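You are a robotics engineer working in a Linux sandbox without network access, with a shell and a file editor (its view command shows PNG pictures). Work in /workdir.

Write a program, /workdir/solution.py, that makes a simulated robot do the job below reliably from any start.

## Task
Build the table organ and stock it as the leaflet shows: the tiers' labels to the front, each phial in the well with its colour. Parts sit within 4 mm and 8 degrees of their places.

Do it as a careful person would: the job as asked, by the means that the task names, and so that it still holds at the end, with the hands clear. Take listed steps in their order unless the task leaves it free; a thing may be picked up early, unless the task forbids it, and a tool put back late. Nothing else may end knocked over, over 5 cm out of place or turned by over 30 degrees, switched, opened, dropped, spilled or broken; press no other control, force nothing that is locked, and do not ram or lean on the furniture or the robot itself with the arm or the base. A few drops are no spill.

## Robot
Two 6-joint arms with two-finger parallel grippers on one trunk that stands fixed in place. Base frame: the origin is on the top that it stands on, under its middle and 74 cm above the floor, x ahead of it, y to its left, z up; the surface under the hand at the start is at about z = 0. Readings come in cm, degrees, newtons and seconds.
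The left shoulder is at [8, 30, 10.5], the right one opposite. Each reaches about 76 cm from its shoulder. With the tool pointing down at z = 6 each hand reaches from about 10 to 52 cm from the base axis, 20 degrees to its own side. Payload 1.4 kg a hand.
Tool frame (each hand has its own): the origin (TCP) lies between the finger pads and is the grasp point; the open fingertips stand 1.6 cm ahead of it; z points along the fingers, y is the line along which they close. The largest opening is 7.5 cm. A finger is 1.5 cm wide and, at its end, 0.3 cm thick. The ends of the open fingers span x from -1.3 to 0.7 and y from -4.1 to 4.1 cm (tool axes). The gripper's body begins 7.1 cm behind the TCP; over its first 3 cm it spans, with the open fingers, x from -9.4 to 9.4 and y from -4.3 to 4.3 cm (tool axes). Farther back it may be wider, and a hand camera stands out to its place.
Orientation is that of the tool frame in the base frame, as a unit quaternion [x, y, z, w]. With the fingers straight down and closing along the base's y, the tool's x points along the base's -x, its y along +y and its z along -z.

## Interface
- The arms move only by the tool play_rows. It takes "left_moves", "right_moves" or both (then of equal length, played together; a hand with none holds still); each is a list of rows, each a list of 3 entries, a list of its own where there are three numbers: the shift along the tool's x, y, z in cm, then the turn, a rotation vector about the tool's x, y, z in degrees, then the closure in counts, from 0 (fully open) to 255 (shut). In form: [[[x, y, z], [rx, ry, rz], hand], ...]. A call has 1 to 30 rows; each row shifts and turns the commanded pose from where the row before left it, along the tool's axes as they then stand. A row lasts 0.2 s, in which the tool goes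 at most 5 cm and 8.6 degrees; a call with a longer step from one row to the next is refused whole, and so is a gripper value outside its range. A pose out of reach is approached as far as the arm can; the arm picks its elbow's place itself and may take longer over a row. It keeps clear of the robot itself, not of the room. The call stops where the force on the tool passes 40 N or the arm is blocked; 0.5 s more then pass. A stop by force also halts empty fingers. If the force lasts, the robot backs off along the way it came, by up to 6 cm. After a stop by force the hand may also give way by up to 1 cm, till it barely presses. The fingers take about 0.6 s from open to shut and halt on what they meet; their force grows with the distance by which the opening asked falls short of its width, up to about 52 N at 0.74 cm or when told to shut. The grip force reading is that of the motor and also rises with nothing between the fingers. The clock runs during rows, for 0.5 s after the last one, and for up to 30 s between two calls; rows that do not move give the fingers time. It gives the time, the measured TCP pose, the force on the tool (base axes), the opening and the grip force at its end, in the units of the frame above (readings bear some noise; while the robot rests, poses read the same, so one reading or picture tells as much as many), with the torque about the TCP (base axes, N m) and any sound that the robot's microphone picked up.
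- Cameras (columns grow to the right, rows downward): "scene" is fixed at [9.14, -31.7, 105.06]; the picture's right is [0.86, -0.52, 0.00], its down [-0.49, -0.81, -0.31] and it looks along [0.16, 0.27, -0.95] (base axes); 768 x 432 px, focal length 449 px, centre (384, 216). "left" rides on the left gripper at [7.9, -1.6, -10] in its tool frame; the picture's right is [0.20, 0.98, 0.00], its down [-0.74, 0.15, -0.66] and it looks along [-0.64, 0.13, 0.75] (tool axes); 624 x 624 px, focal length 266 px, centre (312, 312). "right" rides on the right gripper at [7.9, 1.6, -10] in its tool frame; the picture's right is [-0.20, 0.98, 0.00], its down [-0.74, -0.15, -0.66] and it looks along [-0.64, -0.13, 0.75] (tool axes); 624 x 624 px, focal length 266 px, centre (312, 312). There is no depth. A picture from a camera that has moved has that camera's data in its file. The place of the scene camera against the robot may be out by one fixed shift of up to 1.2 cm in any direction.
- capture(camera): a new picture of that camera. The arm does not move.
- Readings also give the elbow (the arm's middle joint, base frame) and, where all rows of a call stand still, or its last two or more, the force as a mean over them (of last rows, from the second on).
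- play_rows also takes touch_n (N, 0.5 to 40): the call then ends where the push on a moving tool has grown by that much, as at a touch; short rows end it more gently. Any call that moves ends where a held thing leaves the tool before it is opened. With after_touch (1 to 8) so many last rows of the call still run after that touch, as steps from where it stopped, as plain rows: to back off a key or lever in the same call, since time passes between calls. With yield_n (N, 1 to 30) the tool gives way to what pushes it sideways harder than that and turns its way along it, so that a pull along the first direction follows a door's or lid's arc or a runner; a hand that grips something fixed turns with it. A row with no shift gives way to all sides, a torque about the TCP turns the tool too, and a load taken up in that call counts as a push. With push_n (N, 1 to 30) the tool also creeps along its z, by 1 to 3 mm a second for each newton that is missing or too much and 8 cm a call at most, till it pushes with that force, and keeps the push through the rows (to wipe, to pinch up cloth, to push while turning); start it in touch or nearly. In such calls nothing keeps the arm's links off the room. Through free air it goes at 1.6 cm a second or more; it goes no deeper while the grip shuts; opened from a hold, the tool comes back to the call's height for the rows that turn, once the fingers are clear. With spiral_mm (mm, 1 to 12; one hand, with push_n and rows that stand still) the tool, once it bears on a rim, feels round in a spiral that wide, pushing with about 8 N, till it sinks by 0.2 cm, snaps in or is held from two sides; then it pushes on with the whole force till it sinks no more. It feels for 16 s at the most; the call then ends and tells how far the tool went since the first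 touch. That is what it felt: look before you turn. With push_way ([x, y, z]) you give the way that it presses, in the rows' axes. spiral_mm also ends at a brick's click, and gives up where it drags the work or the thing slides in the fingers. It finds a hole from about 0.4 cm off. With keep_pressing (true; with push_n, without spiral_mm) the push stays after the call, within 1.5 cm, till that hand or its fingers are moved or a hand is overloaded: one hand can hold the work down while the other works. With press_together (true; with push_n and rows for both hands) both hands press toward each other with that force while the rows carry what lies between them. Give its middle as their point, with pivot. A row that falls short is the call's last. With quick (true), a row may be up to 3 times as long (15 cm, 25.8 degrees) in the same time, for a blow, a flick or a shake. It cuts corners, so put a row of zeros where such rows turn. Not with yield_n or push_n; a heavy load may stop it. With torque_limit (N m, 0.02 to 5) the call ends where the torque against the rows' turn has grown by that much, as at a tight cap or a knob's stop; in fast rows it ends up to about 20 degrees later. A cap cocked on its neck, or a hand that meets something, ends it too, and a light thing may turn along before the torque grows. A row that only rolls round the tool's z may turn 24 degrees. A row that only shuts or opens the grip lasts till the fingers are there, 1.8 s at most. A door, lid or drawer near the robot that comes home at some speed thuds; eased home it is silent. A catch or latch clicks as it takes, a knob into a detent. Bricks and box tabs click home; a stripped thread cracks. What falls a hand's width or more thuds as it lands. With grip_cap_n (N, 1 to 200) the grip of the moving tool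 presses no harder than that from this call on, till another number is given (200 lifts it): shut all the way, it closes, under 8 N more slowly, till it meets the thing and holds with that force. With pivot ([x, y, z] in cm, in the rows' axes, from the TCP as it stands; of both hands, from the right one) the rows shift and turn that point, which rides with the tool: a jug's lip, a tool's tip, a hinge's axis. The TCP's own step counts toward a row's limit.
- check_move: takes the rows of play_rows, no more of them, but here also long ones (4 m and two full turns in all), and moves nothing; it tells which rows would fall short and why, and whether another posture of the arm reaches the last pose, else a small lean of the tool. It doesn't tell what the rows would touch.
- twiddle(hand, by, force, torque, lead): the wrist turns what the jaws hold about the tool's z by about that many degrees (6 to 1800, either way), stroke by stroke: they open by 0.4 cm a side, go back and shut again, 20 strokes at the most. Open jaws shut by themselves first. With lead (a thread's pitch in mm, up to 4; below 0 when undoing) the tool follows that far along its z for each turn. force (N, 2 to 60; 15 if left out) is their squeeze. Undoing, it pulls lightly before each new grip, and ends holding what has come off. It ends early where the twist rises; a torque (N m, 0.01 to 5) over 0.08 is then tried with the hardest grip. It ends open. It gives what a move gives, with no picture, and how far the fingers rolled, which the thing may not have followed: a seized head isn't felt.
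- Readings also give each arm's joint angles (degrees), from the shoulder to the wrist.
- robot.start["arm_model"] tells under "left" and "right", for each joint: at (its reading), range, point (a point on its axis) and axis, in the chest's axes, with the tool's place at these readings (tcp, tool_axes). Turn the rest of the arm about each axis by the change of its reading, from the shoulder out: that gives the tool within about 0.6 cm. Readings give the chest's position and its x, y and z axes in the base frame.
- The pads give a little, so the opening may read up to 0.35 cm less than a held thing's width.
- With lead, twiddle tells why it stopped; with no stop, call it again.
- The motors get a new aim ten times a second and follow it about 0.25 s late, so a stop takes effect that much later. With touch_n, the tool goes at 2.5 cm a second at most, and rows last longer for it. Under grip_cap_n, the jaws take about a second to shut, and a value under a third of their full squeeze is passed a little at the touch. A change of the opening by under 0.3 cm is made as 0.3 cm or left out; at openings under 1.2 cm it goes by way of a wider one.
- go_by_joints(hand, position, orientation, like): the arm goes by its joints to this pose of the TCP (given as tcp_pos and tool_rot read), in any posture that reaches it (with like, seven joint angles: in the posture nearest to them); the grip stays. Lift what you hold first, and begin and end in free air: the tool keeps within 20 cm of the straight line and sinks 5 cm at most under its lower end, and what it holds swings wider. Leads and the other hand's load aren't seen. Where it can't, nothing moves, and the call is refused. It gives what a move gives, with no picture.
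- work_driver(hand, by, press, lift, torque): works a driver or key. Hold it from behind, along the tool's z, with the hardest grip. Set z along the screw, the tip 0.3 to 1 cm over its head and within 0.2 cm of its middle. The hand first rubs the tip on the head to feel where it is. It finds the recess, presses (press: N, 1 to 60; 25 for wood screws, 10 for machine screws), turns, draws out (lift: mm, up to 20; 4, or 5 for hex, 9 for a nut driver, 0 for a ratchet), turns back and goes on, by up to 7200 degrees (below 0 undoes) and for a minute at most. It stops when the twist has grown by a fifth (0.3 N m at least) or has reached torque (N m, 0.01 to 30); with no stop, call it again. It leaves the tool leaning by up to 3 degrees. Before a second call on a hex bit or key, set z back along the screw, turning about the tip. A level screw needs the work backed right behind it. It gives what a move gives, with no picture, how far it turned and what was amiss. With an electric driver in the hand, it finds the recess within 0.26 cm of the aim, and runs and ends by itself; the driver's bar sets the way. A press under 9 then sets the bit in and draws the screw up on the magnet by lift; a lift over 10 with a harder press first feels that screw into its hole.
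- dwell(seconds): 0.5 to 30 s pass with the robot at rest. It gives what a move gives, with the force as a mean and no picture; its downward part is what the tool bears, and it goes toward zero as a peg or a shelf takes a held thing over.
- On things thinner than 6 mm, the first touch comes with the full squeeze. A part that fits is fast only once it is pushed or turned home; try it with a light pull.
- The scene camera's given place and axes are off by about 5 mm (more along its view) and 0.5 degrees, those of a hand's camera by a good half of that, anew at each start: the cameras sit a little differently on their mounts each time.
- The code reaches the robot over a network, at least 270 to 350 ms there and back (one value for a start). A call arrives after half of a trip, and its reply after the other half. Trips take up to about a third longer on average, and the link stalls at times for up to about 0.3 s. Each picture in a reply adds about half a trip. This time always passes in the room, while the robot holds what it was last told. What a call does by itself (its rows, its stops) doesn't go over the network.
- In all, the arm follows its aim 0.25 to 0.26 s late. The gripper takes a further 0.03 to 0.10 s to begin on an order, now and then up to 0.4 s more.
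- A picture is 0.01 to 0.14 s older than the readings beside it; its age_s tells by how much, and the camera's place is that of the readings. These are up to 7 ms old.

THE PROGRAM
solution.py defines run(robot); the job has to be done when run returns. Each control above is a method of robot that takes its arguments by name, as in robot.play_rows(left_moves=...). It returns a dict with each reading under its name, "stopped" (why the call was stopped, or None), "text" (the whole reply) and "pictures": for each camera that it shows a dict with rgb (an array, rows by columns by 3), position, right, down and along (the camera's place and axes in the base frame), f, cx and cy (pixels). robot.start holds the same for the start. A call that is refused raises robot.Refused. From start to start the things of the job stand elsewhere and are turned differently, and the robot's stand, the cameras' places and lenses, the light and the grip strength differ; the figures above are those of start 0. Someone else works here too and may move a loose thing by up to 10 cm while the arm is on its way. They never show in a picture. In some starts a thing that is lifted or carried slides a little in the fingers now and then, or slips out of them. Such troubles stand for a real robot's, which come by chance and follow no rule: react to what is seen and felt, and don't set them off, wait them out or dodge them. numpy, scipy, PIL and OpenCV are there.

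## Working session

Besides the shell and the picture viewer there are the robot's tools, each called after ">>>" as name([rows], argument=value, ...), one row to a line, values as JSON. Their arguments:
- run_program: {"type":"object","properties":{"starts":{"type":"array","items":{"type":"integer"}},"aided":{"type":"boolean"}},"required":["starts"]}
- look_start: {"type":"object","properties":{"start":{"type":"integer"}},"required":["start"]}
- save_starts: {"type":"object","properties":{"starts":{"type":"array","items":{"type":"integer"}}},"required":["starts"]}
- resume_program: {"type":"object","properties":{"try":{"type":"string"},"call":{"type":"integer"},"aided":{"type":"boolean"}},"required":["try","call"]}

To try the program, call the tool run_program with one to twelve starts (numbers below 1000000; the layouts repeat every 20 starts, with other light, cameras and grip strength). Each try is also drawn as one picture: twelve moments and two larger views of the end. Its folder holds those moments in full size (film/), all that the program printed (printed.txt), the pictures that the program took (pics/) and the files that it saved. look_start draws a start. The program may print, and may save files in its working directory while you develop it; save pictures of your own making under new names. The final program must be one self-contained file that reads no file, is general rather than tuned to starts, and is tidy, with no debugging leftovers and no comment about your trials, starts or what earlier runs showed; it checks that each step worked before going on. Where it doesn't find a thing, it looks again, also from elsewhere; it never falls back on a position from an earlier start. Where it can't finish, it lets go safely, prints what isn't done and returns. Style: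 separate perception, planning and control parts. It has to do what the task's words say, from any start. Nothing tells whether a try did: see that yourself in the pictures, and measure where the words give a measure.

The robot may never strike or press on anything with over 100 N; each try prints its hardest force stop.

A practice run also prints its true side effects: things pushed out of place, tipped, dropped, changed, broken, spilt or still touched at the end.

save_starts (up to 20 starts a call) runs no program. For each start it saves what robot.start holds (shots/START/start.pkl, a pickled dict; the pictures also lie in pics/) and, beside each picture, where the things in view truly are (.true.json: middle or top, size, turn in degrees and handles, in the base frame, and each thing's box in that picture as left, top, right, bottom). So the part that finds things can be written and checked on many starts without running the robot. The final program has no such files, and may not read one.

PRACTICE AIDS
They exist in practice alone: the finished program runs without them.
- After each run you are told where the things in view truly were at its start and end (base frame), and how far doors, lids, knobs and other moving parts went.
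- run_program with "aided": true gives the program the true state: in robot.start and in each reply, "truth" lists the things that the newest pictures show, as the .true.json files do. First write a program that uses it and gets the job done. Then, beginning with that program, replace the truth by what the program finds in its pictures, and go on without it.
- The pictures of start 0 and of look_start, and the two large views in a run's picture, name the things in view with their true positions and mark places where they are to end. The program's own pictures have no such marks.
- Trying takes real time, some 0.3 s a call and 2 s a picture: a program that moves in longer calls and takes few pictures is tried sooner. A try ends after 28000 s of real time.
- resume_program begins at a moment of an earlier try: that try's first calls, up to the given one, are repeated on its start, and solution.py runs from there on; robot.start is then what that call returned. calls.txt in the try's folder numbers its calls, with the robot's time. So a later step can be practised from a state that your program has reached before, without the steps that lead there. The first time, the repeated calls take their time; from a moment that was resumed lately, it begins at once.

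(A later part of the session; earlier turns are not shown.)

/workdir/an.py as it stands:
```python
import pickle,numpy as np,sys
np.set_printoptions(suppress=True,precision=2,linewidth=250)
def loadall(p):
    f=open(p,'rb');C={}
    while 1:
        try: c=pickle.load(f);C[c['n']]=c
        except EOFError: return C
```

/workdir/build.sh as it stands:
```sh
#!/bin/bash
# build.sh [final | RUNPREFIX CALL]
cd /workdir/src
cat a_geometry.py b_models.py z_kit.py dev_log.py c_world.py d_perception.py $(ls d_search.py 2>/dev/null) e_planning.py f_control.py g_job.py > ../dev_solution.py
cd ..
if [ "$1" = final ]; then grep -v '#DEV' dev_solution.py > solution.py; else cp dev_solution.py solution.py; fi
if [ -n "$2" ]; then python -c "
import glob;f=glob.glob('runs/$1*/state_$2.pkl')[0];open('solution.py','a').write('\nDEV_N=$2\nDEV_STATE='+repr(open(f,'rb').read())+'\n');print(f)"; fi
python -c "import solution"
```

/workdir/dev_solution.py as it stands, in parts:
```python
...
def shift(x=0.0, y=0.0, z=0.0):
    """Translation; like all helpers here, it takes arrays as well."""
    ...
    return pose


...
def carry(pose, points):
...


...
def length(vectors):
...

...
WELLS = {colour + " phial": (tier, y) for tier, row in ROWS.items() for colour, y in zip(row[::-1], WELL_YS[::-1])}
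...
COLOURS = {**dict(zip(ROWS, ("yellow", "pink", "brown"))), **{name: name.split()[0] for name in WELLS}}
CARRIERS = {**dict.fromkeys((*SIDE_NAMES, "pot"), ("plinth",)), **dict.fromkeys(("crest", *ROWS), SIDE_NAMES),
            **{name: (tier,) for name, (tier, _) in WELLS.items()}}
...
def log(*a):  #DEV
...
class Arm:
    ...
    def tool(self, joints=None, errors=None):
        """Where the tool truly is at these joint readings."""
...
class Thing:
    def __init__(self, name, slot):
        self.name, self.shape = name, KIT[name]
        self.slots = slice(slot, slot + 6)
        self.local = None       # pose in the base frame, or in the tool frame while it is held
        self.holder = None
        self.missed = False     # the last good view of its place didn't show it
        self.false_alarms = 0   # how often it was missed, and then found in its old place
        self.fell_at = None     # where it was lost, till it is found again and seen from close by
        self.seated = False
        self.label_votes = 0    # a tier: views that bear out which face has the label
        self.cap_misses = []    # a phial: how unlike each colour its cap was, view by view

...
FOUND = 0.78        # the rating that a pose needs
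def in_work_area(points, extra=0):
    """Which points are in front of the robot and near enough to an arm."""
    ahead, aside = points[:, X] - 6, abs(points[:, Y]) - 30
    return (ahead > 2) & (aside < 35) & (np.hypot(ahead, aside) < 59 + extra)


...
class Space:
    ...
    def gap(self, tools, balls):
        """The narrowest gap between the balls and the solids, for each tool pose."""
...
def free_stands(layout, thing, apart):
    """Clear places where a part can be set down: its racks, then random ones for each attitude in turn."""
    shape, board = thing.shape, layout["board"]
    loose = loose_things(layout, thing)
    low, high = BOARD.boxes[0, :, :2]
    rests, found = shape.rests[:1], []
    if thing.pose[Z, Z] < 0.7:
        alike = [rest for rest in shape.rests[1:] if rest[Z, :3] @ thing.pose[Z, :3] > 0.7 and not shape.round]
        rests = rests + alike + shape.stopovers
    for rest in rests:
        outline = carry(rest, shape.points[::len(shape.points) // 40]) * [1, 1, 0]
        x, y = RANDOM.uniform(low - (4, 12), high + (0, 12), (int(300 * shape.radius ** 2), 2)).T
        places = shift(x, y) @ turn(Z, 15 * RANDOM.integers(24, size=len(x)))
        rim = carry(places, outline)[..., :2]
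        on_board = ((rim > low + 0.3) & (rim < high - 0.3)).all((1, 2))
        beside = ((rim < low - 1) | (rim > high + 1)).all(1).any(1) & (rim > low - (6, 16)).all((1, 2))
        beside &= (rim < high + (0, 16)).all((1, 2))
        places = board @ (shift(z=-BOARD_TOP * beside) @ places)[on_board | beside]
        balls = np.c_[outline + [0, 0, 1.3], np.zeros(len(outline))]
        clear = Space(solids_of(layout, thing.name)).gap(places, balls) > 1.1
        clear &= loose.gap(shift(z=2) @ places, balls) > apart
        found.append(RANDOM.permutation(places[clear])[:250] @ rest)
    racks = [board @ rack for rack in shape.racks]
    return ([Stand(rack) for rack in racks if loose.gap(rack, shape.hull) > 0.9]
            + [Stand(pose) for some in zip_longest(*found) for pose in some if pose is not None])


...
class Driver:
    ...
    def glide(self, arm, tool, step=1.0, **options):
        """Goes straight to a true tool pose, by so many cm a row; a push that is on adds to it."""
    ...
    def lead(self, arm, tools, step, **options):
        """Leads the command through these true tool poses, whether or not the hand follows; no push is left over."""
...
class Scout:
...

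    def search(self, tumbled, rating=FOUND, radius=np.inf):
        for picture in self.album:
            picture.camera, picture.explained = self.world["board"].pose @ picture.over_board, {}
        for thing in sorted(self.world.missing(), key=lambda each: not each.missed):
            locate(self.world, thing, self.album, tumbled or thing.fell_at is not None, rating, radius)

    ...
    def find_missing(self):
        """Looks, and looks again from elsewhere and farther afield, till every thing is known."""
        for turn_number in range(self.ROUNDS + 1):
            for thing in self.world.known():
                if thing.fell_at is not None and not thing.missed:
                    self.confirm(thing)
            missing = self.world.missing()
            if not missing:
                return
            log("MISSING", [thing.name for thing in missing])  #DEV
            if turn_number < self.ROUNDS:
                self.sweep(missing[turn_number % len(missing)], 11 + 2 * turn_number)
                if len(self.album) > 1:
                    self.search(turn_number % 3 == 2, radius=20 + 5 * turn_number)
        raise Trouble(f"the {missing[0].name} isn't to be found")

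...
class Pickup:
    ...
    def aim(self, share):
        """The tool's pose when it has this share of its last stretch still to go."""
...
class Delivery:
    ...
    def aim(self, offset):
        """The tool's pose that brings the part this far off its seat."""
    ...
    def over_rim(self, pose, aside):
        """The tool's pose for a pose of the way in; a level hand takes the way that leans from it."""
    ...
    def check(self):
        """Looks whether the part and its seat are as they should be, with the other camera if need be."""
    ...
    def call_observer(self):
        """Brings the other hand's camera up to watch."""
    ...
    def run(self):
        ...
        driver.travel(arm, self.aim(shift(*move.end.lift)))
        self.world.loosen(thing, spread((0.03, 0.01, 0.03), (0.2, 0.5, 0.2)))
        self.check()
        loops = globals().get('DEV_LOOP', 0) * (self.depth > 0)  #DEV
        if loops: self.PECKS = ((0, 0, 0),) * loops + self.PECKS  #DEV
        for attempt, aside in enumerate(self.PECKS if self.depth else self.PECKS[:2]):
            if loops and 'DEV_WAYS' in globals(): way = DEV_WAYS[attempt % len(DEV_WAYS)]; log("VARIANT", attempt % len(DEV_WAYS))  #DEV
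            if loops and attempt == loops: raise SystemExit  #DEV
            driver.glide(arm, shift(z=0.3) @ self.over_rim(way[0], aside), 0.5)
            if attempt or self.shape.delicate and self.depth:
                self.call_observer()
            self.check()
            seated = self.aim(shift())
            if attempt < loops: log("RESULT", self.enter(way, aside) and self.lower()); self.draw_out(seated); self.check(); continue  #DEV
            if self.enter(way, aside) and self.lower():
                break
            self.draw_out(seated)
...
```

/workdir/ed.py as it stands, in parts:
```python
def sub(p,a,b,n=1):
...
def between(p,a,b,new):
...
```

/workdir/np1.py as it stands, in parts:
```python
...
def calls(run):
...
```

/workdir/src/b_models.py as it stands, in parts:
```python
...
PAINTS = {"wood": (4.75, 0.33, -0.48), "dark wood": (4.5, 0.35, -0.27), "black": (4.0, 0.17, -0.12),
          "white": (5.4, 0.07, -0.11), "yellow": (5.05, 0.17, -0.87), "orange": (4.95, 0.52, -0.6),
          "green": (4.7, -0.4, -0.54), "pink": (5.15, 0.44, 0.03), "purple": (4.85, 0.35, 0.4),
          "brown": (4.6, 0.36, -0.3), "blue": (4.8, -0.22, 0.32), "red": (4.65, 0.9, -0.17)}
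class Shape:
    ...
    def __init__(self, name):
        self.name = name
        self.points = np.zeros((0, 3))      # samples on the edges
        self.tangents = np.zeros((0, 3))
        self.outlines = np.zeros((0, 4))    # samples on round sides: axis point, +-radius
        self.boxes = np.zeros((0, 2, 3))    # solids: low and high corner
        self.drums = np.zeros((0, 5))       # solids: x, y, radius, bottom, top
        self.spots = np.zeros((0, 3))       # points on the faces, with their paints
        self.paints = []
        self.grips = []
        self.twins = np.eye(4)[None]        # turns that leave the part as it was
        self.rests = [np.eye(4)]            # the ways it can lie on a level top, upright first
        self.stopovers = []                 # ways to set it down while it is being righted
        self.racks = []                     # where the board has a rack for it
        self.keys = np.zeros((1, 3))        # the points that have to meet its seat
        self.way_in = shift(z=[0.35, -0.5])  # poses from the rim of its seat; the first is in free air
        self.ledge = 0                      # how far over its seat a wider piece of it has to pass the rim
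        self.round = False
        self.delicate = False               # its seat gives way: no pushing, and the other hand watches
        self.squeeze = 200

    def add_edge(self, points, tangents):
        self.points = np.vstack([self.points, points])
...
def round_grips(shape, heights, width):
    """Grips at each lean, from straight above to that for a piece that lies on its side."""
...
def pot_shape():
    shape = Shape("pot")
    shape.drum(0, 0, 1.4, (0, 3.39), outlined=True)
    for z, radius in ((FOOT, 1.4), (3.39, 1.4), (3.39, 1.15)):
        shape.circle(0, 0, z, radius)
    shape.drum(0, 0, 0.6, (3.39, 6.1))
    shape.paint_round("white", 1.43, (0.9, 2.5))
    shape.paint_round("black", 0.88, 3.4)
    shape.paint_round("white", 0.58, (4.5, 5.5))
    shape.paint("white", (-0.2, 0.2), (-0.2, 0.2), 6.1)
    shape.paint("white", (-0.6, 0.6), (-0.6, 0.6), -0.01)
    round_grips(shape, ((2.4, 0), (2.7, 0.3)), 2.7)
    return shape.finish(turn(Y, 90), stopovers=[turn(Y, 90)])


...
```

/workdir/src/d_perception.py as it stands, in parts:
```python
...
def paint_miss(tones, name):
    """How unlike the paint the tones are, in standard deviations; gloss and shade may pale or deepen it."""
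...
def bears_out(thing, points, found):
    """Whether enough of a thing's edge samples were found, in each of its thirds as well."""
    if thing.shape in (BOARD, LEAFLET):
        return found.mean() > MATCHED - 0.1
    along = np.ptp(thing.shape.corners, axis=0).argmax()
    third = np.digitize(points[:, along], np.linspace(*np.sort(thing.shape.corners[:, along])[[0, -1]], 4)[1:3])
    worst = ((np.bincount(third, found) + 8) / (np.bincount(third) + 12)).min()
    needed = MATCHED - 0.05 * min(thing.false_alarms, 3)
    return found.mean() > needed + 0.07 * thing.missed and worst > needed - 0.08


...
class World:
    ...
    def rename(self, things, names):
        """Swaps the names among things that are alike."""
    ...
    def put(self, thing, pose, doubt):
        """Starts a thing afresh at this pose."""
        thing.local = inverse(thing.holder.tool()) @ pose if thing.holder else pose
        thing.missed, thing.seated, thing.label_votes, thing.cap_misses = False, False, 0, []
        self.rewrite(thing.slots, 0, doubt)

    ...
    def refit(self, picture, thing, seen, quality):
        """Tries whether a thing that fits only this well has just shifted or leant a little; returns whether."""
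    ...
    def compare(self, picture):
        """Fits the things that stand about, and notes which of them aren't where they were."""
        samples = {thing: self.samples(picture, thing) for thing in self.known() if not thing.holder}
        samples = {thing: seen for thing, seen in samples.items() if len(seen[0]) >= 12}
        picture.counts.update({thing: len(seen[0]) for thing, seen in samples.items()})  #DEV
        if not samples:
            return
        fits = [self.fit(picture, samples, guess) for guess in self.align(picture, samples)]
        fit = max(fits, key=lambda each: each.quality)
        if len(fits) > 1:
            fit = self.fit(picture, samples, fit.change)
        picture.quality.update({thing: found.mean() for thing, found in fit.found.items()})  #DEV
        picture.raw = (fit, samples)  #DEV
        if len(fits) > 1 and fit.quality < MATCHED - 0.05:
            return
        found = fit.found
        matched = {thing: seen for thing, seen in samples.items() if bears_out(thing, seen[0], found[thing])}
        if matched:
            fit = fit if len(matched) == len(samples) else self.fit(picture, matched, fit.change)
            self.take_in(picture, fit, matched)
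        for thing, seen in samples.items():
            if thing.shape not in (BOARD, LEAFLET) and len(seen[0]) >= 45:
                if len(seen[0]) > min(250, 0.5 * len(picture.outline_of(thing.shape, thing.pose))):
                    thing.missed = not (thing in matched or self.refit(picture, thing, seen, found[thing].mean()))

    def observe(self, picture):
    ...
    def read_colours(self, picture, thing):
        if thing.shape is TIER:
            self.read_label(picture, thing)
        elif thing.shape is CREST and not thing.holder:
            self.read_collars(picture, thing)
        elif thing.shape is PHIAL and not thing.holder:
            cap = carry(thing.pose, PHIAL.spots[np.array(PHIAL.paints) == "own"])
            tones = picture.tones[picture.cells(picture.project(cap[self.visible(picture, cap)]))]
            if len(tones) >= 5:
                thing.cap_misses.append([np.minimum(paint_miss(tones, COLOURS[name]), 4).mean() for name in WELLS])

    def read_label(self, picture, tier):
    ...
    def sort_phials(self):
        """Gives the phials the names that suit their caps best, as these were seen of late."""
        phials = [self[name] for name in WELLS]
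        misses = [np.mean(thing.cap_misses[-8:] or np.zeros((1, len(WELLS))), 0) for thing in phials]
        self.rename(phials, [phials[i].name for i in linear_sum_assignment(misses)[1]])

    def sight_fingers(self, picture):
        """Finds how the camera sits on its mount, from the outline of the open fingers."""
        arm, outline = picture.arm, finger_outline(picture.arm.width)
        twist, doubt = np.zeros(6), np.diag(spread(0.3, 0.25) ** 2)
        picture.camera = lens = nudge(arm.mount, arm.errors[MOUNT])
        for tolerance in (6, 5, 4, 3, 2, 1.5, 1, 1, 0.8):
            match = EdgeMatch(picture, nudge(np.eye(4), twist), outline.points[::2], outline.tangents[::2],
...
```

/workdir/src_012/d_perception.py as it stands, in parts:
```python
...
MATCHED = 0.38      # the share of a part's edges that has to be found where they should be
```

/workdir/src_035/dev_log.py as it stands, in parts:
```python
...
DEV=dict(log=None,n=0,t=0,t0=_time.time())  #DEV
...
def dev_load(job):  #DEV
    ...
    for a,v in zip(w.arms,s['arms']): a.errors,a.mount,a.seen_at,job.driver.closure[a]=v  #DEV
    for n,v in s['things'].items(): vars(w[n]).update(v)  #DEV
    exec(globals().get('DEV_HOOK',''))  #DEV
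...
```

```bash
cd /workdir && export OMP_NUM_THREADS=1 && python - <<'E'
from ed import *
sub(M,'''        self.squeeze = 200
''','''        self.squeeze = 200
        self.faint = 0                      # the share of its edges that may be lost against a pale top
''')
sub(M,'''    round_grips(shape, ((2.4, 0), (2.7, 0.3)), 2.7)
''','''    shape.faint = 0.08
    round_grips(shape, ((2.4, 0), (2.7, 0.3)), 2.7)
''')
sub(P,'''    needed = MATCHED - 0.05 * min(thing.false_alarms, 3)
''','''    needed = MATCHED - thing.shape.faint - 0.05 * min(thing.false_alarms, 3)
''')
sub(P,'''                    thing.missed = not (thing in matched or self.refit(picture, thing, seen, found[thing].mean()))
''','''                    thing.false_alarms += thing.missed and thing in matched
                    thing.missed = not (thing in matched or self.refit(picture, thing, seen, found[thing].mean()))
''')
sub(P,'''                thing.cap_misses.append([np.minimum(paint_miss(tones, COLOURS[name]), 4).mean() for name in WELLS])
''','''                thing.cap_tones.append(tones[np.argsort(length(tones[:, 1:]))[-3:]].mean(0))
''')
between(P,'''        """Gives the phials the names that suit''','''    def sight_fingers''','''        """Gives the phials the names that suit their caps best, as these were seen of late.

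        The misses are squared, so that alike colours keep their order in any light.
        """
        phials, misses = [self[name] for name in WELLS], np.zeros((len(WELLS), len(WELLS)))
        for row, tones in zip(misses, (thing.cap_tones[-9:] for thing in phials)):
            if tones:
                row += np.sqrt(len(tones)) * length((np.median(tones, 0) - CAP_TONES) / (0.3, 0.1, 0.1)) ** 2
        self.rename(phials, [phials[i].name for i in linear_sum_assignment(misses)[1]])

''')
sub(P,"thing.missed, thing.seated, thing.label_votes, thing.cap_misses = False","thing.missed, thing.seated, thing.label_votes, thing.cap_tones = False")
sub(W,"        self.cap_misses = []    # a phial: how unlike each colour its cap was, view by view","        self.cap_tones = []     # a phial: the most vivid tone of its cap, view by view")
sub(K,'''CARRIERS = {''','''CAP_TONES = np.array([PAINTS[COLOURS[name]] for name in WELLS]) * (1, 1.25, 1.25) - (0.2, 0, 0)     # out of the gloss
CARRIERS = {''')
sub(C,'''                    self.search(turn_number % 3 == 2, radius=20 + 5 * turn_number)
''','''                    rating = FOUND - 0.025 * np.clip(turn_number - 1, 0, 4)     # glare may hide the paint
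                    self.search(turn_number % 3 == 2, rating, 20 + 5 * turn_number)
''')
sub(C,'''    def search(self, tumbled, rating=FOUND, radius=np.inf):''','''    def search(self, tumbled, rating, radius=np.inf):''')
E
cat ed.py; grep -n "def sort_phials" -A14 src/d_perception.py; grep -n "cap_misses" src/*.py *.py | grep -v solution | grep -v final_; awk '$1>=205 && $1<=260' runs/042_start1034/log.txt | cut -c1-220; sed -n '/^22[2-9]/p' runs/042_start1034/calls.txt | cut -c1-300
```

```text
def sub(p,a,b,n=1):
    s=open(p).read();assert s.count(a)>=1,(p,a);open(p,'w').write(s.replace(a,b) if n==0 else s.replace(a,b,n))
def between(p,a,b,new):
    s=open(p).read();i=s.index(a);j=s.index(b,i);open(p,'w').write(s[:i]+new+s[j:])
A,M,K,W,P,S,L,C,J=('src/'+n+'.py' for n in 'a_geometry b_models z_kit c_world d_perception d_search e_planning f_control g_job'.split())
544:    def sort_phials(self):
545-        """Gives the phials the names that suit their caps best, as these were seen of late.
546-
547-        The misses are squared, so that alike colours keep their order in any light.
548-        """
549-        phials, misses = [self[name] for name in WELLS], np.zeros((len(WELLS), len(WELLS)))
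550-        for row, tones in zip(misses, (thing.cap_tones[-9:] for thing in phials)):
551-            if tones:
552-                row += np.sqrt(len(tones)) * length((np.median(tones, 0) - CAP_TONES) / (0.3, 0.1, 0.1)) ** 2
553-        self.rename(phials, [phials[i].name for i in linear_sum_assignment(misses)[1]])
554-
555-    def sight_fingers(self, picture):
556-        """Finds how the camera sits on its mount, from the outline of the open fingers."""
557-        arm, outline = picture.arm, finger_outline(picture.arm.width)
558-        twist, doubt = np.zeros(6), np.diag(spread(0.3, 0.25) ** 2)
cm.py:10:        M=np.array([np.mean(s[n]['cap_misses'][sel] or np.zeros((1,9)),0) for n in WELLS])
cm.py:14:    print(r,[len(s[n]['cap_misses']) for n in WELLS],' | '.join(out))
mock.py:75:    if t.shape is PHIAL: t.cap_misses=[[float(n!=t.name) for n in WELLS]]
205     push False [ 0.14 -0.17 -0.21] [-1.   1.3 25.4]
207   look r [ 0.  0. -0.] [ 0. -0.  0.] 1 hear:73/299 boar:29/100
207   down [-0.11  0.23 -0.44 -0.12  0.2   0.5 ] [ 2.35 -2.16 -0.04] [-0.7  3.9 27.4]
209   look r [ 0.  0. -0.] [0. 0. 0.] 1 hear:72/300 boar:28/98
210   SLID heart tier 0.69 0.73 [ 0.06  0.03  0.04  1.26 -2.27  0.02]
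211   look r [0. 0. 0.] [ 0. -0.  0.] 1 hear:73/300 boar:28/99
216   hover (0, 0, 0) [-0.11 -0.05  0.51 -0.11 -0.06  0.4 ] [-0.13  0.33 -0.03] [ 0.7  2.2 22.9]
217     push False [ 0.23 -0.1  -0.16] [-0.9  1.4 26.8]
218     push False [ 0.18 -0.18 -0.07] [ 0.4  1.  28.3]
220   look r [0. 0. 0.] [ 0. -0.  0.] 1 hear:73/300 boar:28/98
220   down [-0.07  0.24 -0.53 -0.09  0.21  0.49] [ 2.44 -2.4  -0.04] [-0.4  2.1 27.4]
222   look r [ 0.  0. -0.] [0. 0. 0.] 1 hear:73/298 boar:26/97
222 TROUBLE the heart tier doesn't go in
222 SET DOWN 102 [ 39.35 -50.9    1.21]
225   look r [ 0.01 -0.04  0.01] [-0.14  0.01 -0.11] 2 hear:72/298 boar:19/107
226   STOP stopped in row 4 (right hand): the force on the tool passed its limit at 60 N (the readings are from after the stop); the commanded pose is now the measured one
226 TROUBLE stopped in row 4 (right hand): the force on the tool passed its limit at 60 N (the readings are from after the stop); the commanded pose is now the measured one
226 SET DOWN 81 [ 39.35 -50.9    1.21]
227 TROUBLE the heart tier slipped out of the hand
229 MISSING ['heart tier']
231   look r [-0.02  0.03  0.01] [0.11 0.03 0.1 ] 0 boar:14/113
231 MISSING ['heart tier']
233   look r [-0.  0.  0.] [0.01 0.   0.  ] 0 boar:14/85
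233 MISSING ['heart tier']
235   look r [-0.  0. -0.] [0.01 0.01 0.  ] 0 boar:12/95
235 MISSING ['heart tier']
237   look r [0. 0. 0.] [ 0. -0.  0.] 0 boar:27/134
237 MISSING ['heart tier']
239   look r [-0.  0. -0.] [0. 0. 0.] 0 boar:24/131
239 MISSING ['heart tier']
241   look r [0.01 0.02 0.01] [ 0.14 -0.08  0.06] 1 boar:39/168
241   search heart tier none 1 0.73 FLOATS 0.56 [ 25.51 -61.01   1.48] -60 1.0
241 MISSING ['heart tier']
243   look r [-0.01 -0.05 -0.03] [-0.16  0.06 -0.04] 2 
243   search heart tier none 1 0.7  0.51 [ 27.05 -62.65   0.93] -105 1.0
243 MISSING ['heart tier']
245   look r [0.02 0.03 0.01] [ 0.12 -0.1   0.06] 2 boar:41/147
245   search heart tier FOUND 1 0.81  0.59 [ 27.08 -62.71   0.95] -105 1.0
247   look r [0.01 0.01 0.  ] [-0.    0.02  0.01] 1 boar:15/78
247 MOVE heart tier right 4.55 [ 27.47 -60.89   0.02] tilt 15 t=460 rss=440
249   look r [-0.02 -0.02  0.02] [-0.1   0.11  0.  ] 2 boar:23/118
251   look r [-0.03 -0.02 -0.  ] [-0.07  0.02 -0.1 ] 2 boar:25/116
253   look r [-0.02  0.01  0.01] [ 0.03  0.03 -0.  ] 1 boar:20/117
256   look r [-0.   -0.01 -0.01] [-0.02  0.    0.  ] 1 boar:20/113
256   before grip [ 0.01  0.03 -0.02]
257   width 4.52 4.55
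260   look r [ 0. -0.  0.] [-0.02 -0.01 -0.01] 2 hear:73/300 boar:18/112
260   in hand [-0.02 -0.   -0.03] [ 0.25  0.3  -0.3 ] 4.52
222 402.0 s capture
223 410.0 s play_rows
224 411.4 s play_rows
225 411.6 s capture
226 414.0 s play_rows
227 416.0 s play_rows
228 417.6 s play_rows
229 419.8 s play_rows
```

```bash
cd /workdir && export OMP_NUM_THREADS=1 && python - <<'E'
from an import *
C=loadall('runs/042_start1034/calls.pkl')
for n in range(216,230):
    if n in C:
        c=C[n];r=c['reply'];print(n,len(c['rows']),c['options'],r['t'],r['right_tcp_pos'],r['right_ft_force'],r['right_gripper_width'],r['right_grip_force'],r['right_joint angles'],r['stopped'])
print(C[226]['rows']);print(C[226]['reply']['text'][:1200])
L=loadall('runs/042_start1034/looks.pkl')
for n in (222,225): print(L[n]['poses']['heart tier'])
E
python ov.py 042_start1034 1.1 2 222:0,0,624,624 225:0,0,624,624
```

```text
216 1 {} 393.6 [25.5, -61.18, 3.08] [0.7, 2.2, 22.9] 4.52 52.5 [-52.6, 25.4, 0.0, 94.5, 63.3, 116.3, 95.9] None
217 6 {'touch_n': 8} 395.6 [25.36, -61.04, 2.73] [-0.9, 1.4, 26.8] 4.52 52.5 [-52.6, 25.4, 0.0, 95.4, 62.7, 116.4, 95.8] None
218 4 {'touch_n': 8} 397.2 [25.41, -60.96, 2.64] [0.4, 1.0, 28.3] 4.52 51.9 [-52.5, 25.5, 0.0, 95.5, 62.6, 116.3, 95.8] None
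219 3 {'touch_n': 8} 398.6 [25.45, -60.99, 2.56] [-0.4, 2.1, 27.4] 4.52 52.2 [-52.5, 25.9, 0.0, 95.0, 63.0, 116.4, 95.8] None
221 7 {} 401.8 [25.5, -61.22, 3.22] [-0.6, 2.0, 9.0] 4.52 52.3 [-52.6, 25.2, 0.0, 94.6, 63.2, 116.4, 95.8] None
223 30 {} 410.0 [25.8, -64.4, 4.6] [0.7, -0.6, -1.4] 4.52 52.4 [-62.5, 19.9, 0.0, 99.2, 43.1, 74.0, -43.2] None
224 3 {} 411.4 [25.91, -64.08, 4.64] [0.2, -0.2, -0.6] 4.52 51.7 [-62.3, 19.4, 0.0, 99.9, 43.2, 73.3, -45.7] None
226 4 {} 414.0 [25.94, -64.02, 3.73] [0.7, -1.2, 0.6] 4.55 0.1 [-61.9, 19.8, 0.0, 101.5, 41.2, 73.9, -46.3] stopped in row 4 (right hand): the force on the tool passed its limit at 60 N (the readings are from after the stop); the commanded pose is now the measured one
227 4 {} 416.0 [27.15, -61.41, 5.07] [1.1, -0.9, 0.6] 0.0 27.9 [-57.8, 15.5, 0.0, 104.0, 42.3, 76.0, -42.8] None
228 2 {'grip_cap_n': 200} 417.6 [27.11, -61.36, 5.15] [-0.4, 0.7, -0.4] 6.01 0.1 [-57.6, 15.3, 0.0, 104.0, 42.5, 76.4, -42.6] None
229 7 {} 419.8 [26.36, -60.97, 15.92] [0.2, -0.3, -1.0] 6.01 0.0 [-58.2, 12.3, 0.0, 83.0, 66.6, 76.5, -42.9] None
[[[0.20753748582826148, 0.004235410641250326, 0.365938421875466], [0.21027264992917724, 0.3537962289725684, -0.3312559962135639], 255], [[0.20524213530412538, 0.006773950172586751, 0.36719266717457977], [0.21027264992917669, 0.3537962289725696, -0.3312559962135643], 255], [[0.2029244612400447, 0.009303714339928604, 0.36842336959243127], [0.21027264992917757, 0.35379622897256807, -0.33125599621356494], 255], [[0.2005846606922006, 0.011824488054493543, 0.3696304244906905], [0.21027264992917774, 0.35379622897256663, -0.33125599621356416], 255]]
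t: 414.0
left_tcp_pos: [27.23, 32.63, 21.93]
left_tool_rot: [0.018, 0.98, 0.004, 0.199]
left_ft_force: [-0.3, 0.3, -0.1]
left_torque: [0.0, -0.01, 0.01]
left_gripper_width: 7.49
left_grip_force: 0.1
left_joint angles: [-7.4, -19.7, 0.0, 99.1, 77.9, 87.2, -8.9]
left_elbow: [-0.8, 29.1, 35.4]
right_tcp_pos: [25.94, -64.02, 3.73]
right_tool_rot: [0.111, 0.973, -0.041, 0.2]
right_ft_force: [0.7, -1.2, 0.6]
right_torque: [-0.01, -0.01, -0.01]
right_gripper_width: 4.55
right_grip_force: 0.1
right_joint angles: [-61.9, 19.8, 0.0, 101.5, 41.2, 73.9, -46.3]
right_elbow: [11.19, -39.59, 35.3]
right joints allow a turn about the tool's z of: [170.0, -70.0]
chest position: [-0.01, -0.0, 10.5]
chest axes: [[1.0, 0.0, 0.0], [0.0, 1.0, 0.0], [0.0, 0.0, 1.0]]
stops so far: 1, the hardest at 60 N
stopped in row 4 (right hand): the force on the tool passed its limit at 60 N (the readings are from after the stop); the commanded pose is now the measured one
[[  0.51   0.86  -0.05  25.62]
 [ -0.86   0.51  -0.03 -61.07]
 [ -0.     0.05   1.     0.67]
 [  0.     0.     0.     1.  ]]
[[  0.26  -0.96  -0.02  27.02]
 [  0.97   0.26  -0.02 -63.78]
 [  0.02  -0.02   1.     2.38]
 [  0.     0.     0.     1.  ]]
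```

View /workdir/v/a.png

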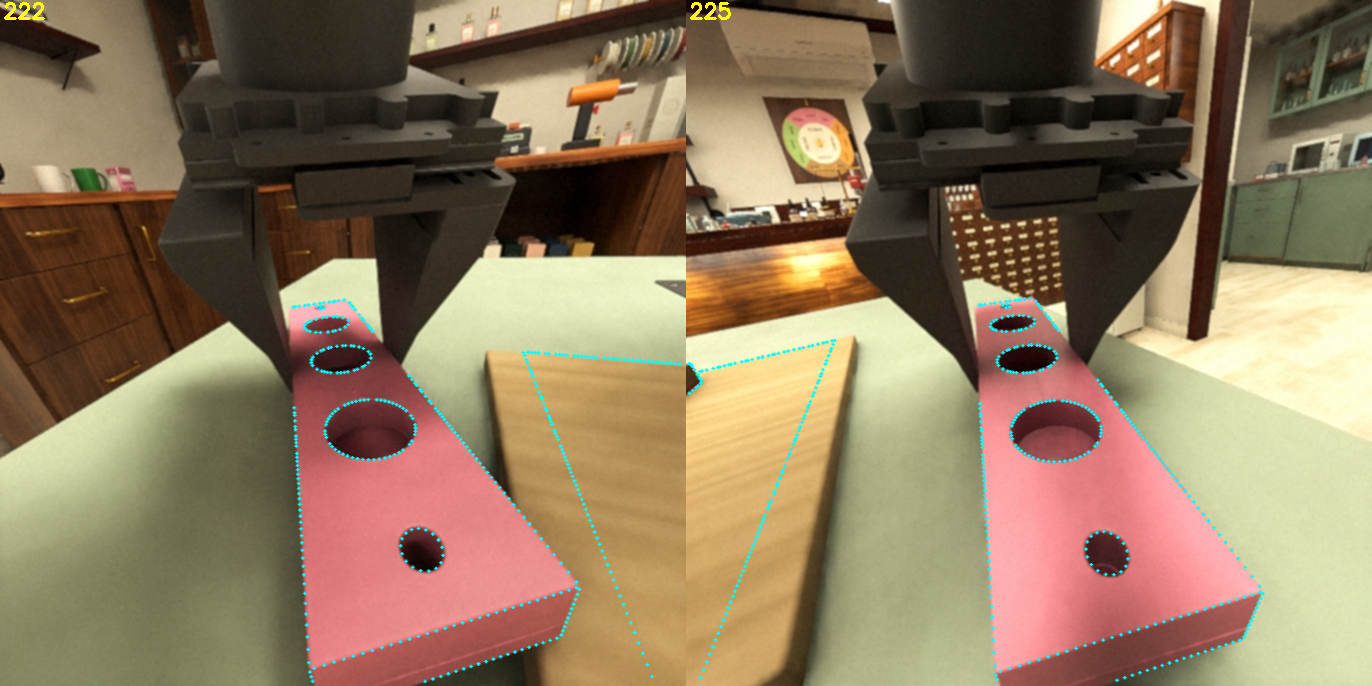

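```bash
cd /workdir && export OMP_NUM_THREADS=1 && python - <<'E'
from ed import *
sub(C,"driver.glide(arm, shift(z=0.3) @ self.over_rim(way[0], aside), 0.5)","driver.glide(arm, shift(z=0.3) @ self.over_rim(way[0], aside), 0.5, touch_n=15)")
sub(S,"ahead, aside = points[:, X] - 6, abs(points[:, Y]) - 30","ahead, aside = points[..., X] - 6, abs(points[..., Y]) - 30")
sub(L,"""        clear &= loose.gap(shift(z=2) @ places, balls) > apart
""","""        clear &= (loose.gap(shift(z=2) @ places, balls) > apart) & in_work_area(carry(places, outline)).all(1)
""")
sub('mock.py',"t.cap_misses=[[float(n!=t.name) for n in WELLS]]","t.cap_tones=[CAP_TONES[list(WELLS).index(t.name)]]")
sub('src/dev_log.py',"    for n,v in s['things'].items(): vars(w[n]).update(v)  #DEV","    for n,v in s['things'].items(): vars(w[n]).update(v); w[n].cap_tones=v.get('cap_tones',[CAP_TONES[list(WELLS).index(n)]] if n in WELLS else [])  #DEV")
E
./build.sh && (timeout 550 python mock.py 0 2 > v/c0.txt 2>&1 & timeout 550 python mock.py 5 8 > v/c1.txt 2>&1; wait); tail -n 6 v/c0.txt v/c1.txt | cut -c1-300
```

```text
==> v/c0.txt <==
== 0 The organ is built and stocked.
  cpu 10s sim 643s calls 444 gap 0.47
== 2 The organ is built and stocked.
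  cpu 9s sim 626s calls 438 gap 0.44

==> v/c1.txt <==
not in truth red phial [25.  16.   1.2]
== 8 The organ is built and stocked.
  cpu 17s sim 737s calls 511 gap 0.38
    MOVE heart tier right 2.1 [ 34.45 -30.7    1.2 ] tilt 10 t=196 rss=None
    MOVE pot left 2.7 [33.74 22.56  2.6 ] tilt 100 t=633 rss=None
    MOVE pot left 2.7 [23.79  5.86  1.2 ] tilt 55 t=661 rss=None
```

```bash
cd /workdir && export OMP_NUM_THREADS=1 && python - <<'E'
from ed import *
sub(C,"""            driver.glide(arm, shift(z=0.3) @ self.over_rim(way[0], aside), 0.5, touch_n=15)
            if attempt or self.shape.delicate and self.depth:
                self.call_observer()
            self.check()
            seated = self.aim(shift())
""","""            touched = driver.glide(arm, shift(z=0.3) @ self.over_rim(way[0], aside), 0.5, touch_n=15)
            if touched:
                log("  TOUCHED ABOVE", arm.force)  #DEV
                driver.lead(arm, [shift(z=1) @ arm.tool()], 0.4)
            if attempt or self.shape.delicate and self.depth:
                self.call_observer()
            self.check()
            if touched:
                continue
            seated = self.aim(shift())
""")
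E
./build.sh; python - <<'E'
# force change during the hover glides of earlier runs (start vs end reading)
from an import *
import glob
d=[]
for r in sorted(glob.glob('runs/0[34][245]*')):
    try: C=loadall(r+'/calls.pkl')
    except: continue
    ks=sorted(C)
    for a,b in zip(ks,ks[1:]):
        c=C[b]
        if c['options'].get('touch_n')==8 and c['reply']['stopped'] and len(c['rows'])<7 and c['rows'][0][2]<250: d.append((r,b))
print(len(d))
E
```

```text
0
```

>>> run_program(starts=[159,1034,119,31])

```text
start 159: the program ran to its end; ended at 1242 s after 647 calls; force stops 0; side effects: none; picture: runs/043_start159/film.png
truly, at the start (base frame, cm): stepped organ side middle [29.5, 0.5, 8.7], turned -90.0 degrees; stepped organ side middle [29.5, 5.0, 8.7], turned -90.0 degrees; organ crest board middle [29.5, -28.5, 3.4], turned 0.0 degrees; base note tier middle [29.5, -42.3, 2.1], turned -180.0 degrees; brown capped phial middle [26.2, 17.0, 4.2], turned -90.0 degrees; blue capped phial middle [32.4, 23.0, 4.2], turned -90.0 degrees; red capped phial middle [20.0, 11.0, 4.2], turned -90.0 degrees; heart note tier middle [29.5, -50.1, 2.1], turned -180.0 degrees; pink capped phial middle [32.4, 11.0, 4.2], turned -90.0 degrees; purple capped phial middle [20.0, 23.0, 4.2], turned -90.0 degrees; white capped phial middle [27.5, 10.2, 4.2], turned 24.0 degrees; head note tier middle [29.5, -34.5, 2.1], turned -180.0 degrees; yellow capped phial middle [30.7, 16.7, 4.2], turned -98.0 degrees; orange capped phial middle [20.0, 17.0, 4.2], turned -90.0 degrees; green capped phial middle [27.5, 22.2, 4.2], turned -157.0 degrees; china blotter pot middle [47.3, 19.1, 1.4], turned -92.0 degrees
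truly, at the end (base frame, cm): stepped organ side middle [30.5, -22.8, 10.3], turned -90.0 degrees; stepped organ side middle [30.5, -5.2, 10.3], turned -90.0 degrees; organ crest board middle [38.0, -13.9, 17.5], turned 90.0 degrees; base note tier middle [24.4, -14.0, 6.1], turned -90.0 degrees; brown capped phial middle [24.4, -9.1, 8.7], turned -86.0 degrees; blue capped phial middle [24.5, -14.1, 8.7], turned -100.0 degrees; red capped phial middle [24.5, -19.1, 8.7], turned -143.0 degrees; heart note tier middle [29.4, -14.0, 8.7], turned -90.0 degrees; pink capped phial middle [29.4, -9.0, 11.3], turned -72.0 degrees; purple capped phial middle [29.5, -13.9, 11.3], turned -159.0 degrees; white capped phial middle [29.4, -18.9, 11.3], turned -1.0 degrees; head note tier middle [34.4, -14.1, 11.3], turned -90.0 degrees; yellow capped phial middle [34.5, -9.0, 13.9], turned -105.0 degrees; orange capped phial middle [34.5, -14.1, 13.9], turned -161.0 degrees; green capped phial middle [34.5, -19.1, 13.9], turned 130.0 degrees; china blotter pot middle [19.3, -14.0, 5.9], turned -137.0 degrees
The organ is built and stocked.

start 1034: the program ran to its end; ended at 1170 s after 722 calls; force stops 0; side effects: none; picture: runs/043_start1034/film.png
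truly, at the start (base frame, cm): stepped organ side middle [34.5, 0.5, 8.7], turned -90.0 degrees; stepped organ side middle [34.5, 5.0, 8.7], turned -90.0 degrees; organ crest board middle [34.5, -28.5, 3.4], turned 0.0 degrees; base note tier middle [34.5, -42.3, 2.1], turned -180.0 degrees; brown capped phial middle [31.2, 17.0, 4.2], turned -90.0 degrees; blue capped phial middle [37.4, 23.0, 4.2], turned -90.0 degrees; red capped phial middle [25.0, 11.0, 4.2], turned -90.0 degrees; heart note tier middle [39.3, -51.6, 2.1], turned 13.0 degrees; pink capped phial middle [37.4, 11.0, 4.2], turned -90.0 degrees; purple capped phial middle [24.6, 21.1, 4.2], turned -7.0 degrees; white capped phial middle [31.2, 11.0, 4.2], turned -90.0 degrees; head note tier middle [34.5, -34.5, 2.1], turned -180.0 degrees; yellow capped phial middle [37.4, 17.0, 4.2], turned -90.0 degrees; orange capped phial middle [25.0, 17.0, 4.2], turned -90.0 degrees; green capped phial middle [31.2, 23.0, 4.2], turned -90.0 degrees; china blotter pot middle [47.1, 17.8, 4.3], turned 158.0 degrees
truly, at the end (base frame, cm): stepped organ side middle [35.7, -22.8, 10.3], turned -90.0 degrees; stepped organ side middle [35.6, -5.2, 10.3], turned -90.0 degrees; organ crest board middle [43.0, -14.0, 17.5], turned 90.0 degrees; base note tier middle [29.5, -14.0, 6.1], turned -90.0 degrees; brown capped phial middle [29.6, -9.1, 8.7], turned -81.0 degrees; blue capped phial middle [29.6, -14.1, 8.7], turned -93.0 degrees; red capped phial middle [29.6, -19.0, 8.7], turned -135.0 degrees; heart note tier middle [34.5, -14.0, 8.7], turned -90.0 degrees; pink capped phial middle [34.6, -9.0, 11.3], turned -78.0 degrees; purple capped phial middle [34.6, -14.0, 11.3], turned -66.0 degrees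; white capped phial middle [34.6, -19.1, 11.3], turned -149.0 degrees; head note tier middle [39.5, -14.0, 11.3], turned -90.0 degrees; yellow capped phial middle [39.5, -9.0, 13.9], turned -159.0 degrees; orange capped phial middle [39.6, -14.0, 13.9], turned -168.0 degrees; green capped phial middle [39.6, -19.0, 13.9], turned -81.0 degrees; china blotter pot middle [24.3, -14.0, 5.9], turned 167.0 degrees
The organ is built and stocked.

start 119: the program ran to its end; ended at 1039 s after 595 calls; force stops 0; side effects: none; picture: runs/043_start119/film.png
truly, at the start (base frame, cm): stepped organ side middle [29.5, 0.5, 8.7], turned -90.0 degrees; stepped organ side middle [29.5, 5.0, 8.7], turned -90.0 degrees; organ crest board middle [29.5, -28.5, 3.4], turned 0.0 degrees; base note tier middle [29.5, -42.3, 2.1], turned -180.0 degrees; brown capped phial middle [26.2, 17.0, 4.2], turned -90.0 degrees; blue capped phial middle [32.4, 23.0, 4.2], turned -90.0 degrees; heart note tier middle [29.5, -50.1, 2.1], turned -180.0 degrees; pink capped phial middle [32.4, 11.0, 4.2], turned -90.0 degrees; purple capped phial middle [20.0, 23.0, 4.2], turned -90.0 degrees; white capped phial middle [27.5, 10.2, 4.2], turned 24.0 degrees; head note tier middle [29.5, -34.5, 2.1], turned -180.0 degrees; yellow capped phial middle [30.7, 16.7, 4.2], turned -98.0 degrees; orange capped phial middle [20.0, 17.0, 4.2], turned -90.0 degrees; green capped phial middle [27.5, 22.2, 4.2], turned -157.0 degrees; china blotter pot middle [47.3, 19.1, 1.4], turned -92.0 degrees; table organ plinth middle [28.5, -14.0, 2.6], turned -90.0 degrees
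truly, at the end (base frame, cm): stepped organ side middle [30.5, -22.8, 10.3], turned -90.0 degrees; stepped organ side middle [30.5, -5.2, 10.3], turned -90.0 degrees; organ crest board middle [38.0, -14.0, 17.5], turned 90.0 degrees; base note tier middle [24.3, -14.1, 6.1], turned -90.0 degrees; brown capped phial middle [24.2, -9.1, 8.7], turned -87.0 degrees; blue capped phial middle [24.3, -14.1, 8.7], turned -92.0 degrees; red capped phial middle [24.4, -19.0, 8.7], turned -142.0 degrees; heart note tier middle [29.3, -14.0, 8.7], turned -90.0 degrees; pink capped phial middle [29.3, -9.1, 11.3], turned -78.0 degrees; purple capped phial middle [29.4, -14.0, 11.3], turned -159.0 degrees; white capped phial middle [29.4, -18.9, 11.3], turned 2.0 degrees; head note tier middle [34.4, -14.1, 11.3], turned -90.0 degrees; yellow capped phial middle [34.4, -9.0, 13.9], turned -102.0 degrees; orange capped phial middle [34.4, -14.1, 13.9], turned -159.0 degrees; green capped phial middle [34.4, -19.0, 13.9], turned 133.0 degrees; china blotter pot middle [19.2, -14.0, 5.9], turned -141.0 degrees
The organ is built and stocked.

start 31: the program ran to its end; ended at 1235 s after 691 calls; force stops 0; side effects: none; picture: runs/043_start31/film.png
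truly, at the start (base frame, cm): stepped organ side middle [34.5, 5.5, 8.7], turned -90.0 degrees; stepped organ side middle [34.5, 10.0, 8.7], turned -90.0 degrees; organ crest board middle [47.3, -3.8, 3.4], turned 89.0 degrees; base note tier middle [34.5, -37.3, 2.1], turned -180.0 degrees; brown capped phial middle [30.9, 20.9, 4.2], turned -10.0 degrees; blue capped phial middle [37.4, 28.0, 4.2], turned -90.0 degrees; red capped phial middle [25.0, 16.0, 4.2], turned -90.0 degrees; heart note tier middle [38.8, -47.9, 2.1], turned 179.0 degrees; pink capped phial middle [37.4, 16.0, 4.2], turned -90.0 degrees; purple capped phial middle [25.0, 28.0, 4.2], turned -90.0 degrees; white capped phial middle [32.3, 14.8, 4.2], turned -67.0 degrees; head note tier middle [34.5, -29.5, 2.1], turned -180.0 degrees; yellow capped phial middle [37.4, 22.0, 4.2], turned -90.0 degrees; orange capped phial middle [23.8, 22.7, 4.2], turned -169.0 degrees; green capped phial middle [31.2, 28.0, 4.2], turned -90.0 degrees; china blotter pot middle [53.4, 16.5, 1.4], turned -89.0 degrees
truly, at the end (base frame, cm): stepped organ side middle [35.6, -17.8, 10.3], turned -90.0 degrees; stepped organ side middle [35.5, -0.2, 10.3], turned -90.0 degrees; organ crest board middle [42.9, -8.9, 17.5], turned 90.0 degrees; base note tier middle [29.4, -9.1, 6.1], turned -90.0 degrees; brown capped phial middle [29.4, -4.1, 8.7], turned -3.0 degrees; blue capped phial middle [29.3, -9.1, 8.7], turned -102.0 degrees; red capped phial middle [29.5, -14.0, 8.7], turned -142.0 degrees; heart note tier middle [34.4, -9.1, 8.7], turned -89.0 degrees; pink capped phial middle [34.3, -4.1, 11.3], turned -78.0 degrees; purple capped phial middle [34.4, -9.1, 11.3], turned -137.0 degrees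; white capped phial middle [34.5, -14.1, 11.3], turned -101.0 degrees; head note tier middle [39.4, -9.1, 11.3], turned -90.0 degrees; yellow capped phial middle [39.4, -4.2, 13.9], turned -85.0 degrees; orange capped phial middle [39.5, -9.1, 13.9], turned 121.0 degrees; green capped phial middle [39.4, -14.1, 13.9], turned -48.0 degrees; china blotter pot middle [24.3, -9.0, 5.9], turned 128.0 degrees
The organ is built and stocked.
```

```bash
cd /workdir && cat sm.sh; ./sm.sh 043 2>&1 | cut -c1-200; grep -c "TOUCHED ABOVE" runs/043*/log.txt
```

```text
#!/bin/bash
for r in runs/$1_*; do echo == $r $(grep -o 'rss=[0-9]*' $r/log.txt | tail -1) SLID $(grep -c SLID $r/log.txt) refit $(grep -c refit $r/log.txt) MISSING $(grep -c MISSING $r/log.txt) moves $(grep -c MOVE $r/log.txt); awk '/MOVE/{m=$3" "$4;k=0} /TROUBLE|DROP|STOP|SOUND|SET DOWN|held off/{print substr($0,1,130)} /hover/{if(++k>1)print $1,"retry",m}' $r/log.txt; done
== runs/043_start1034 rss=494 SLID 14 refit 3 MISSING 3 moves 21
 48     held off [0.24 0.91 0.14] [-0.9 -0.5 -1.9]
71 retry right side
87 retry right side
277   STOP stopped in row 1 (right hand): the held thing left the tool; the commanded pose is now the measured one
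278 TROUBLE the base tier slipped out of the hand
347 TROUBLE the base tier doesn't lie as it seemed to
535 retry red phial
547 retry red phial
561 retry red phial
602 retry blue phial
687 TROUBLE the fingers didn't get the pot right
== runs/043_start119 rss=475 SLID 2 refit 2 MISSING 4 moves 19
352 TROUBLE the purple phial has slid in the fingers
352 SET DOWN 201 [19.06 23.03  1.22]
== runs/043_start159 rss=431 SLID 8 refit 6 MISSING 8 moves 21
233 TROUBLE the pot isn't where it was
241 TROUBLE the pot isn't where it was
372 TROUBLE the pot isn't where it was
407 retry purple phial
634 retry pot left
== runs/043_start31 rss=474 SLID 15 refit 4 MISSING 3 moves 22
140 TROUBLE the crest has slid in the fingers
140 SET DOWN 139 [16.56 14.89 -0.03]
253 TROUBLE the base tier isn't where it was
318 retry green phial
329 retry green phial
342 retry green phial
358 TROUBLE the pot isn't where it was
533 retry red phial
runs/043_start1034/log.txt:0
runs/043_start119/log.txt:0
runs/043_start159/log.txt:0
runs/043_start31/log.txt:0
```

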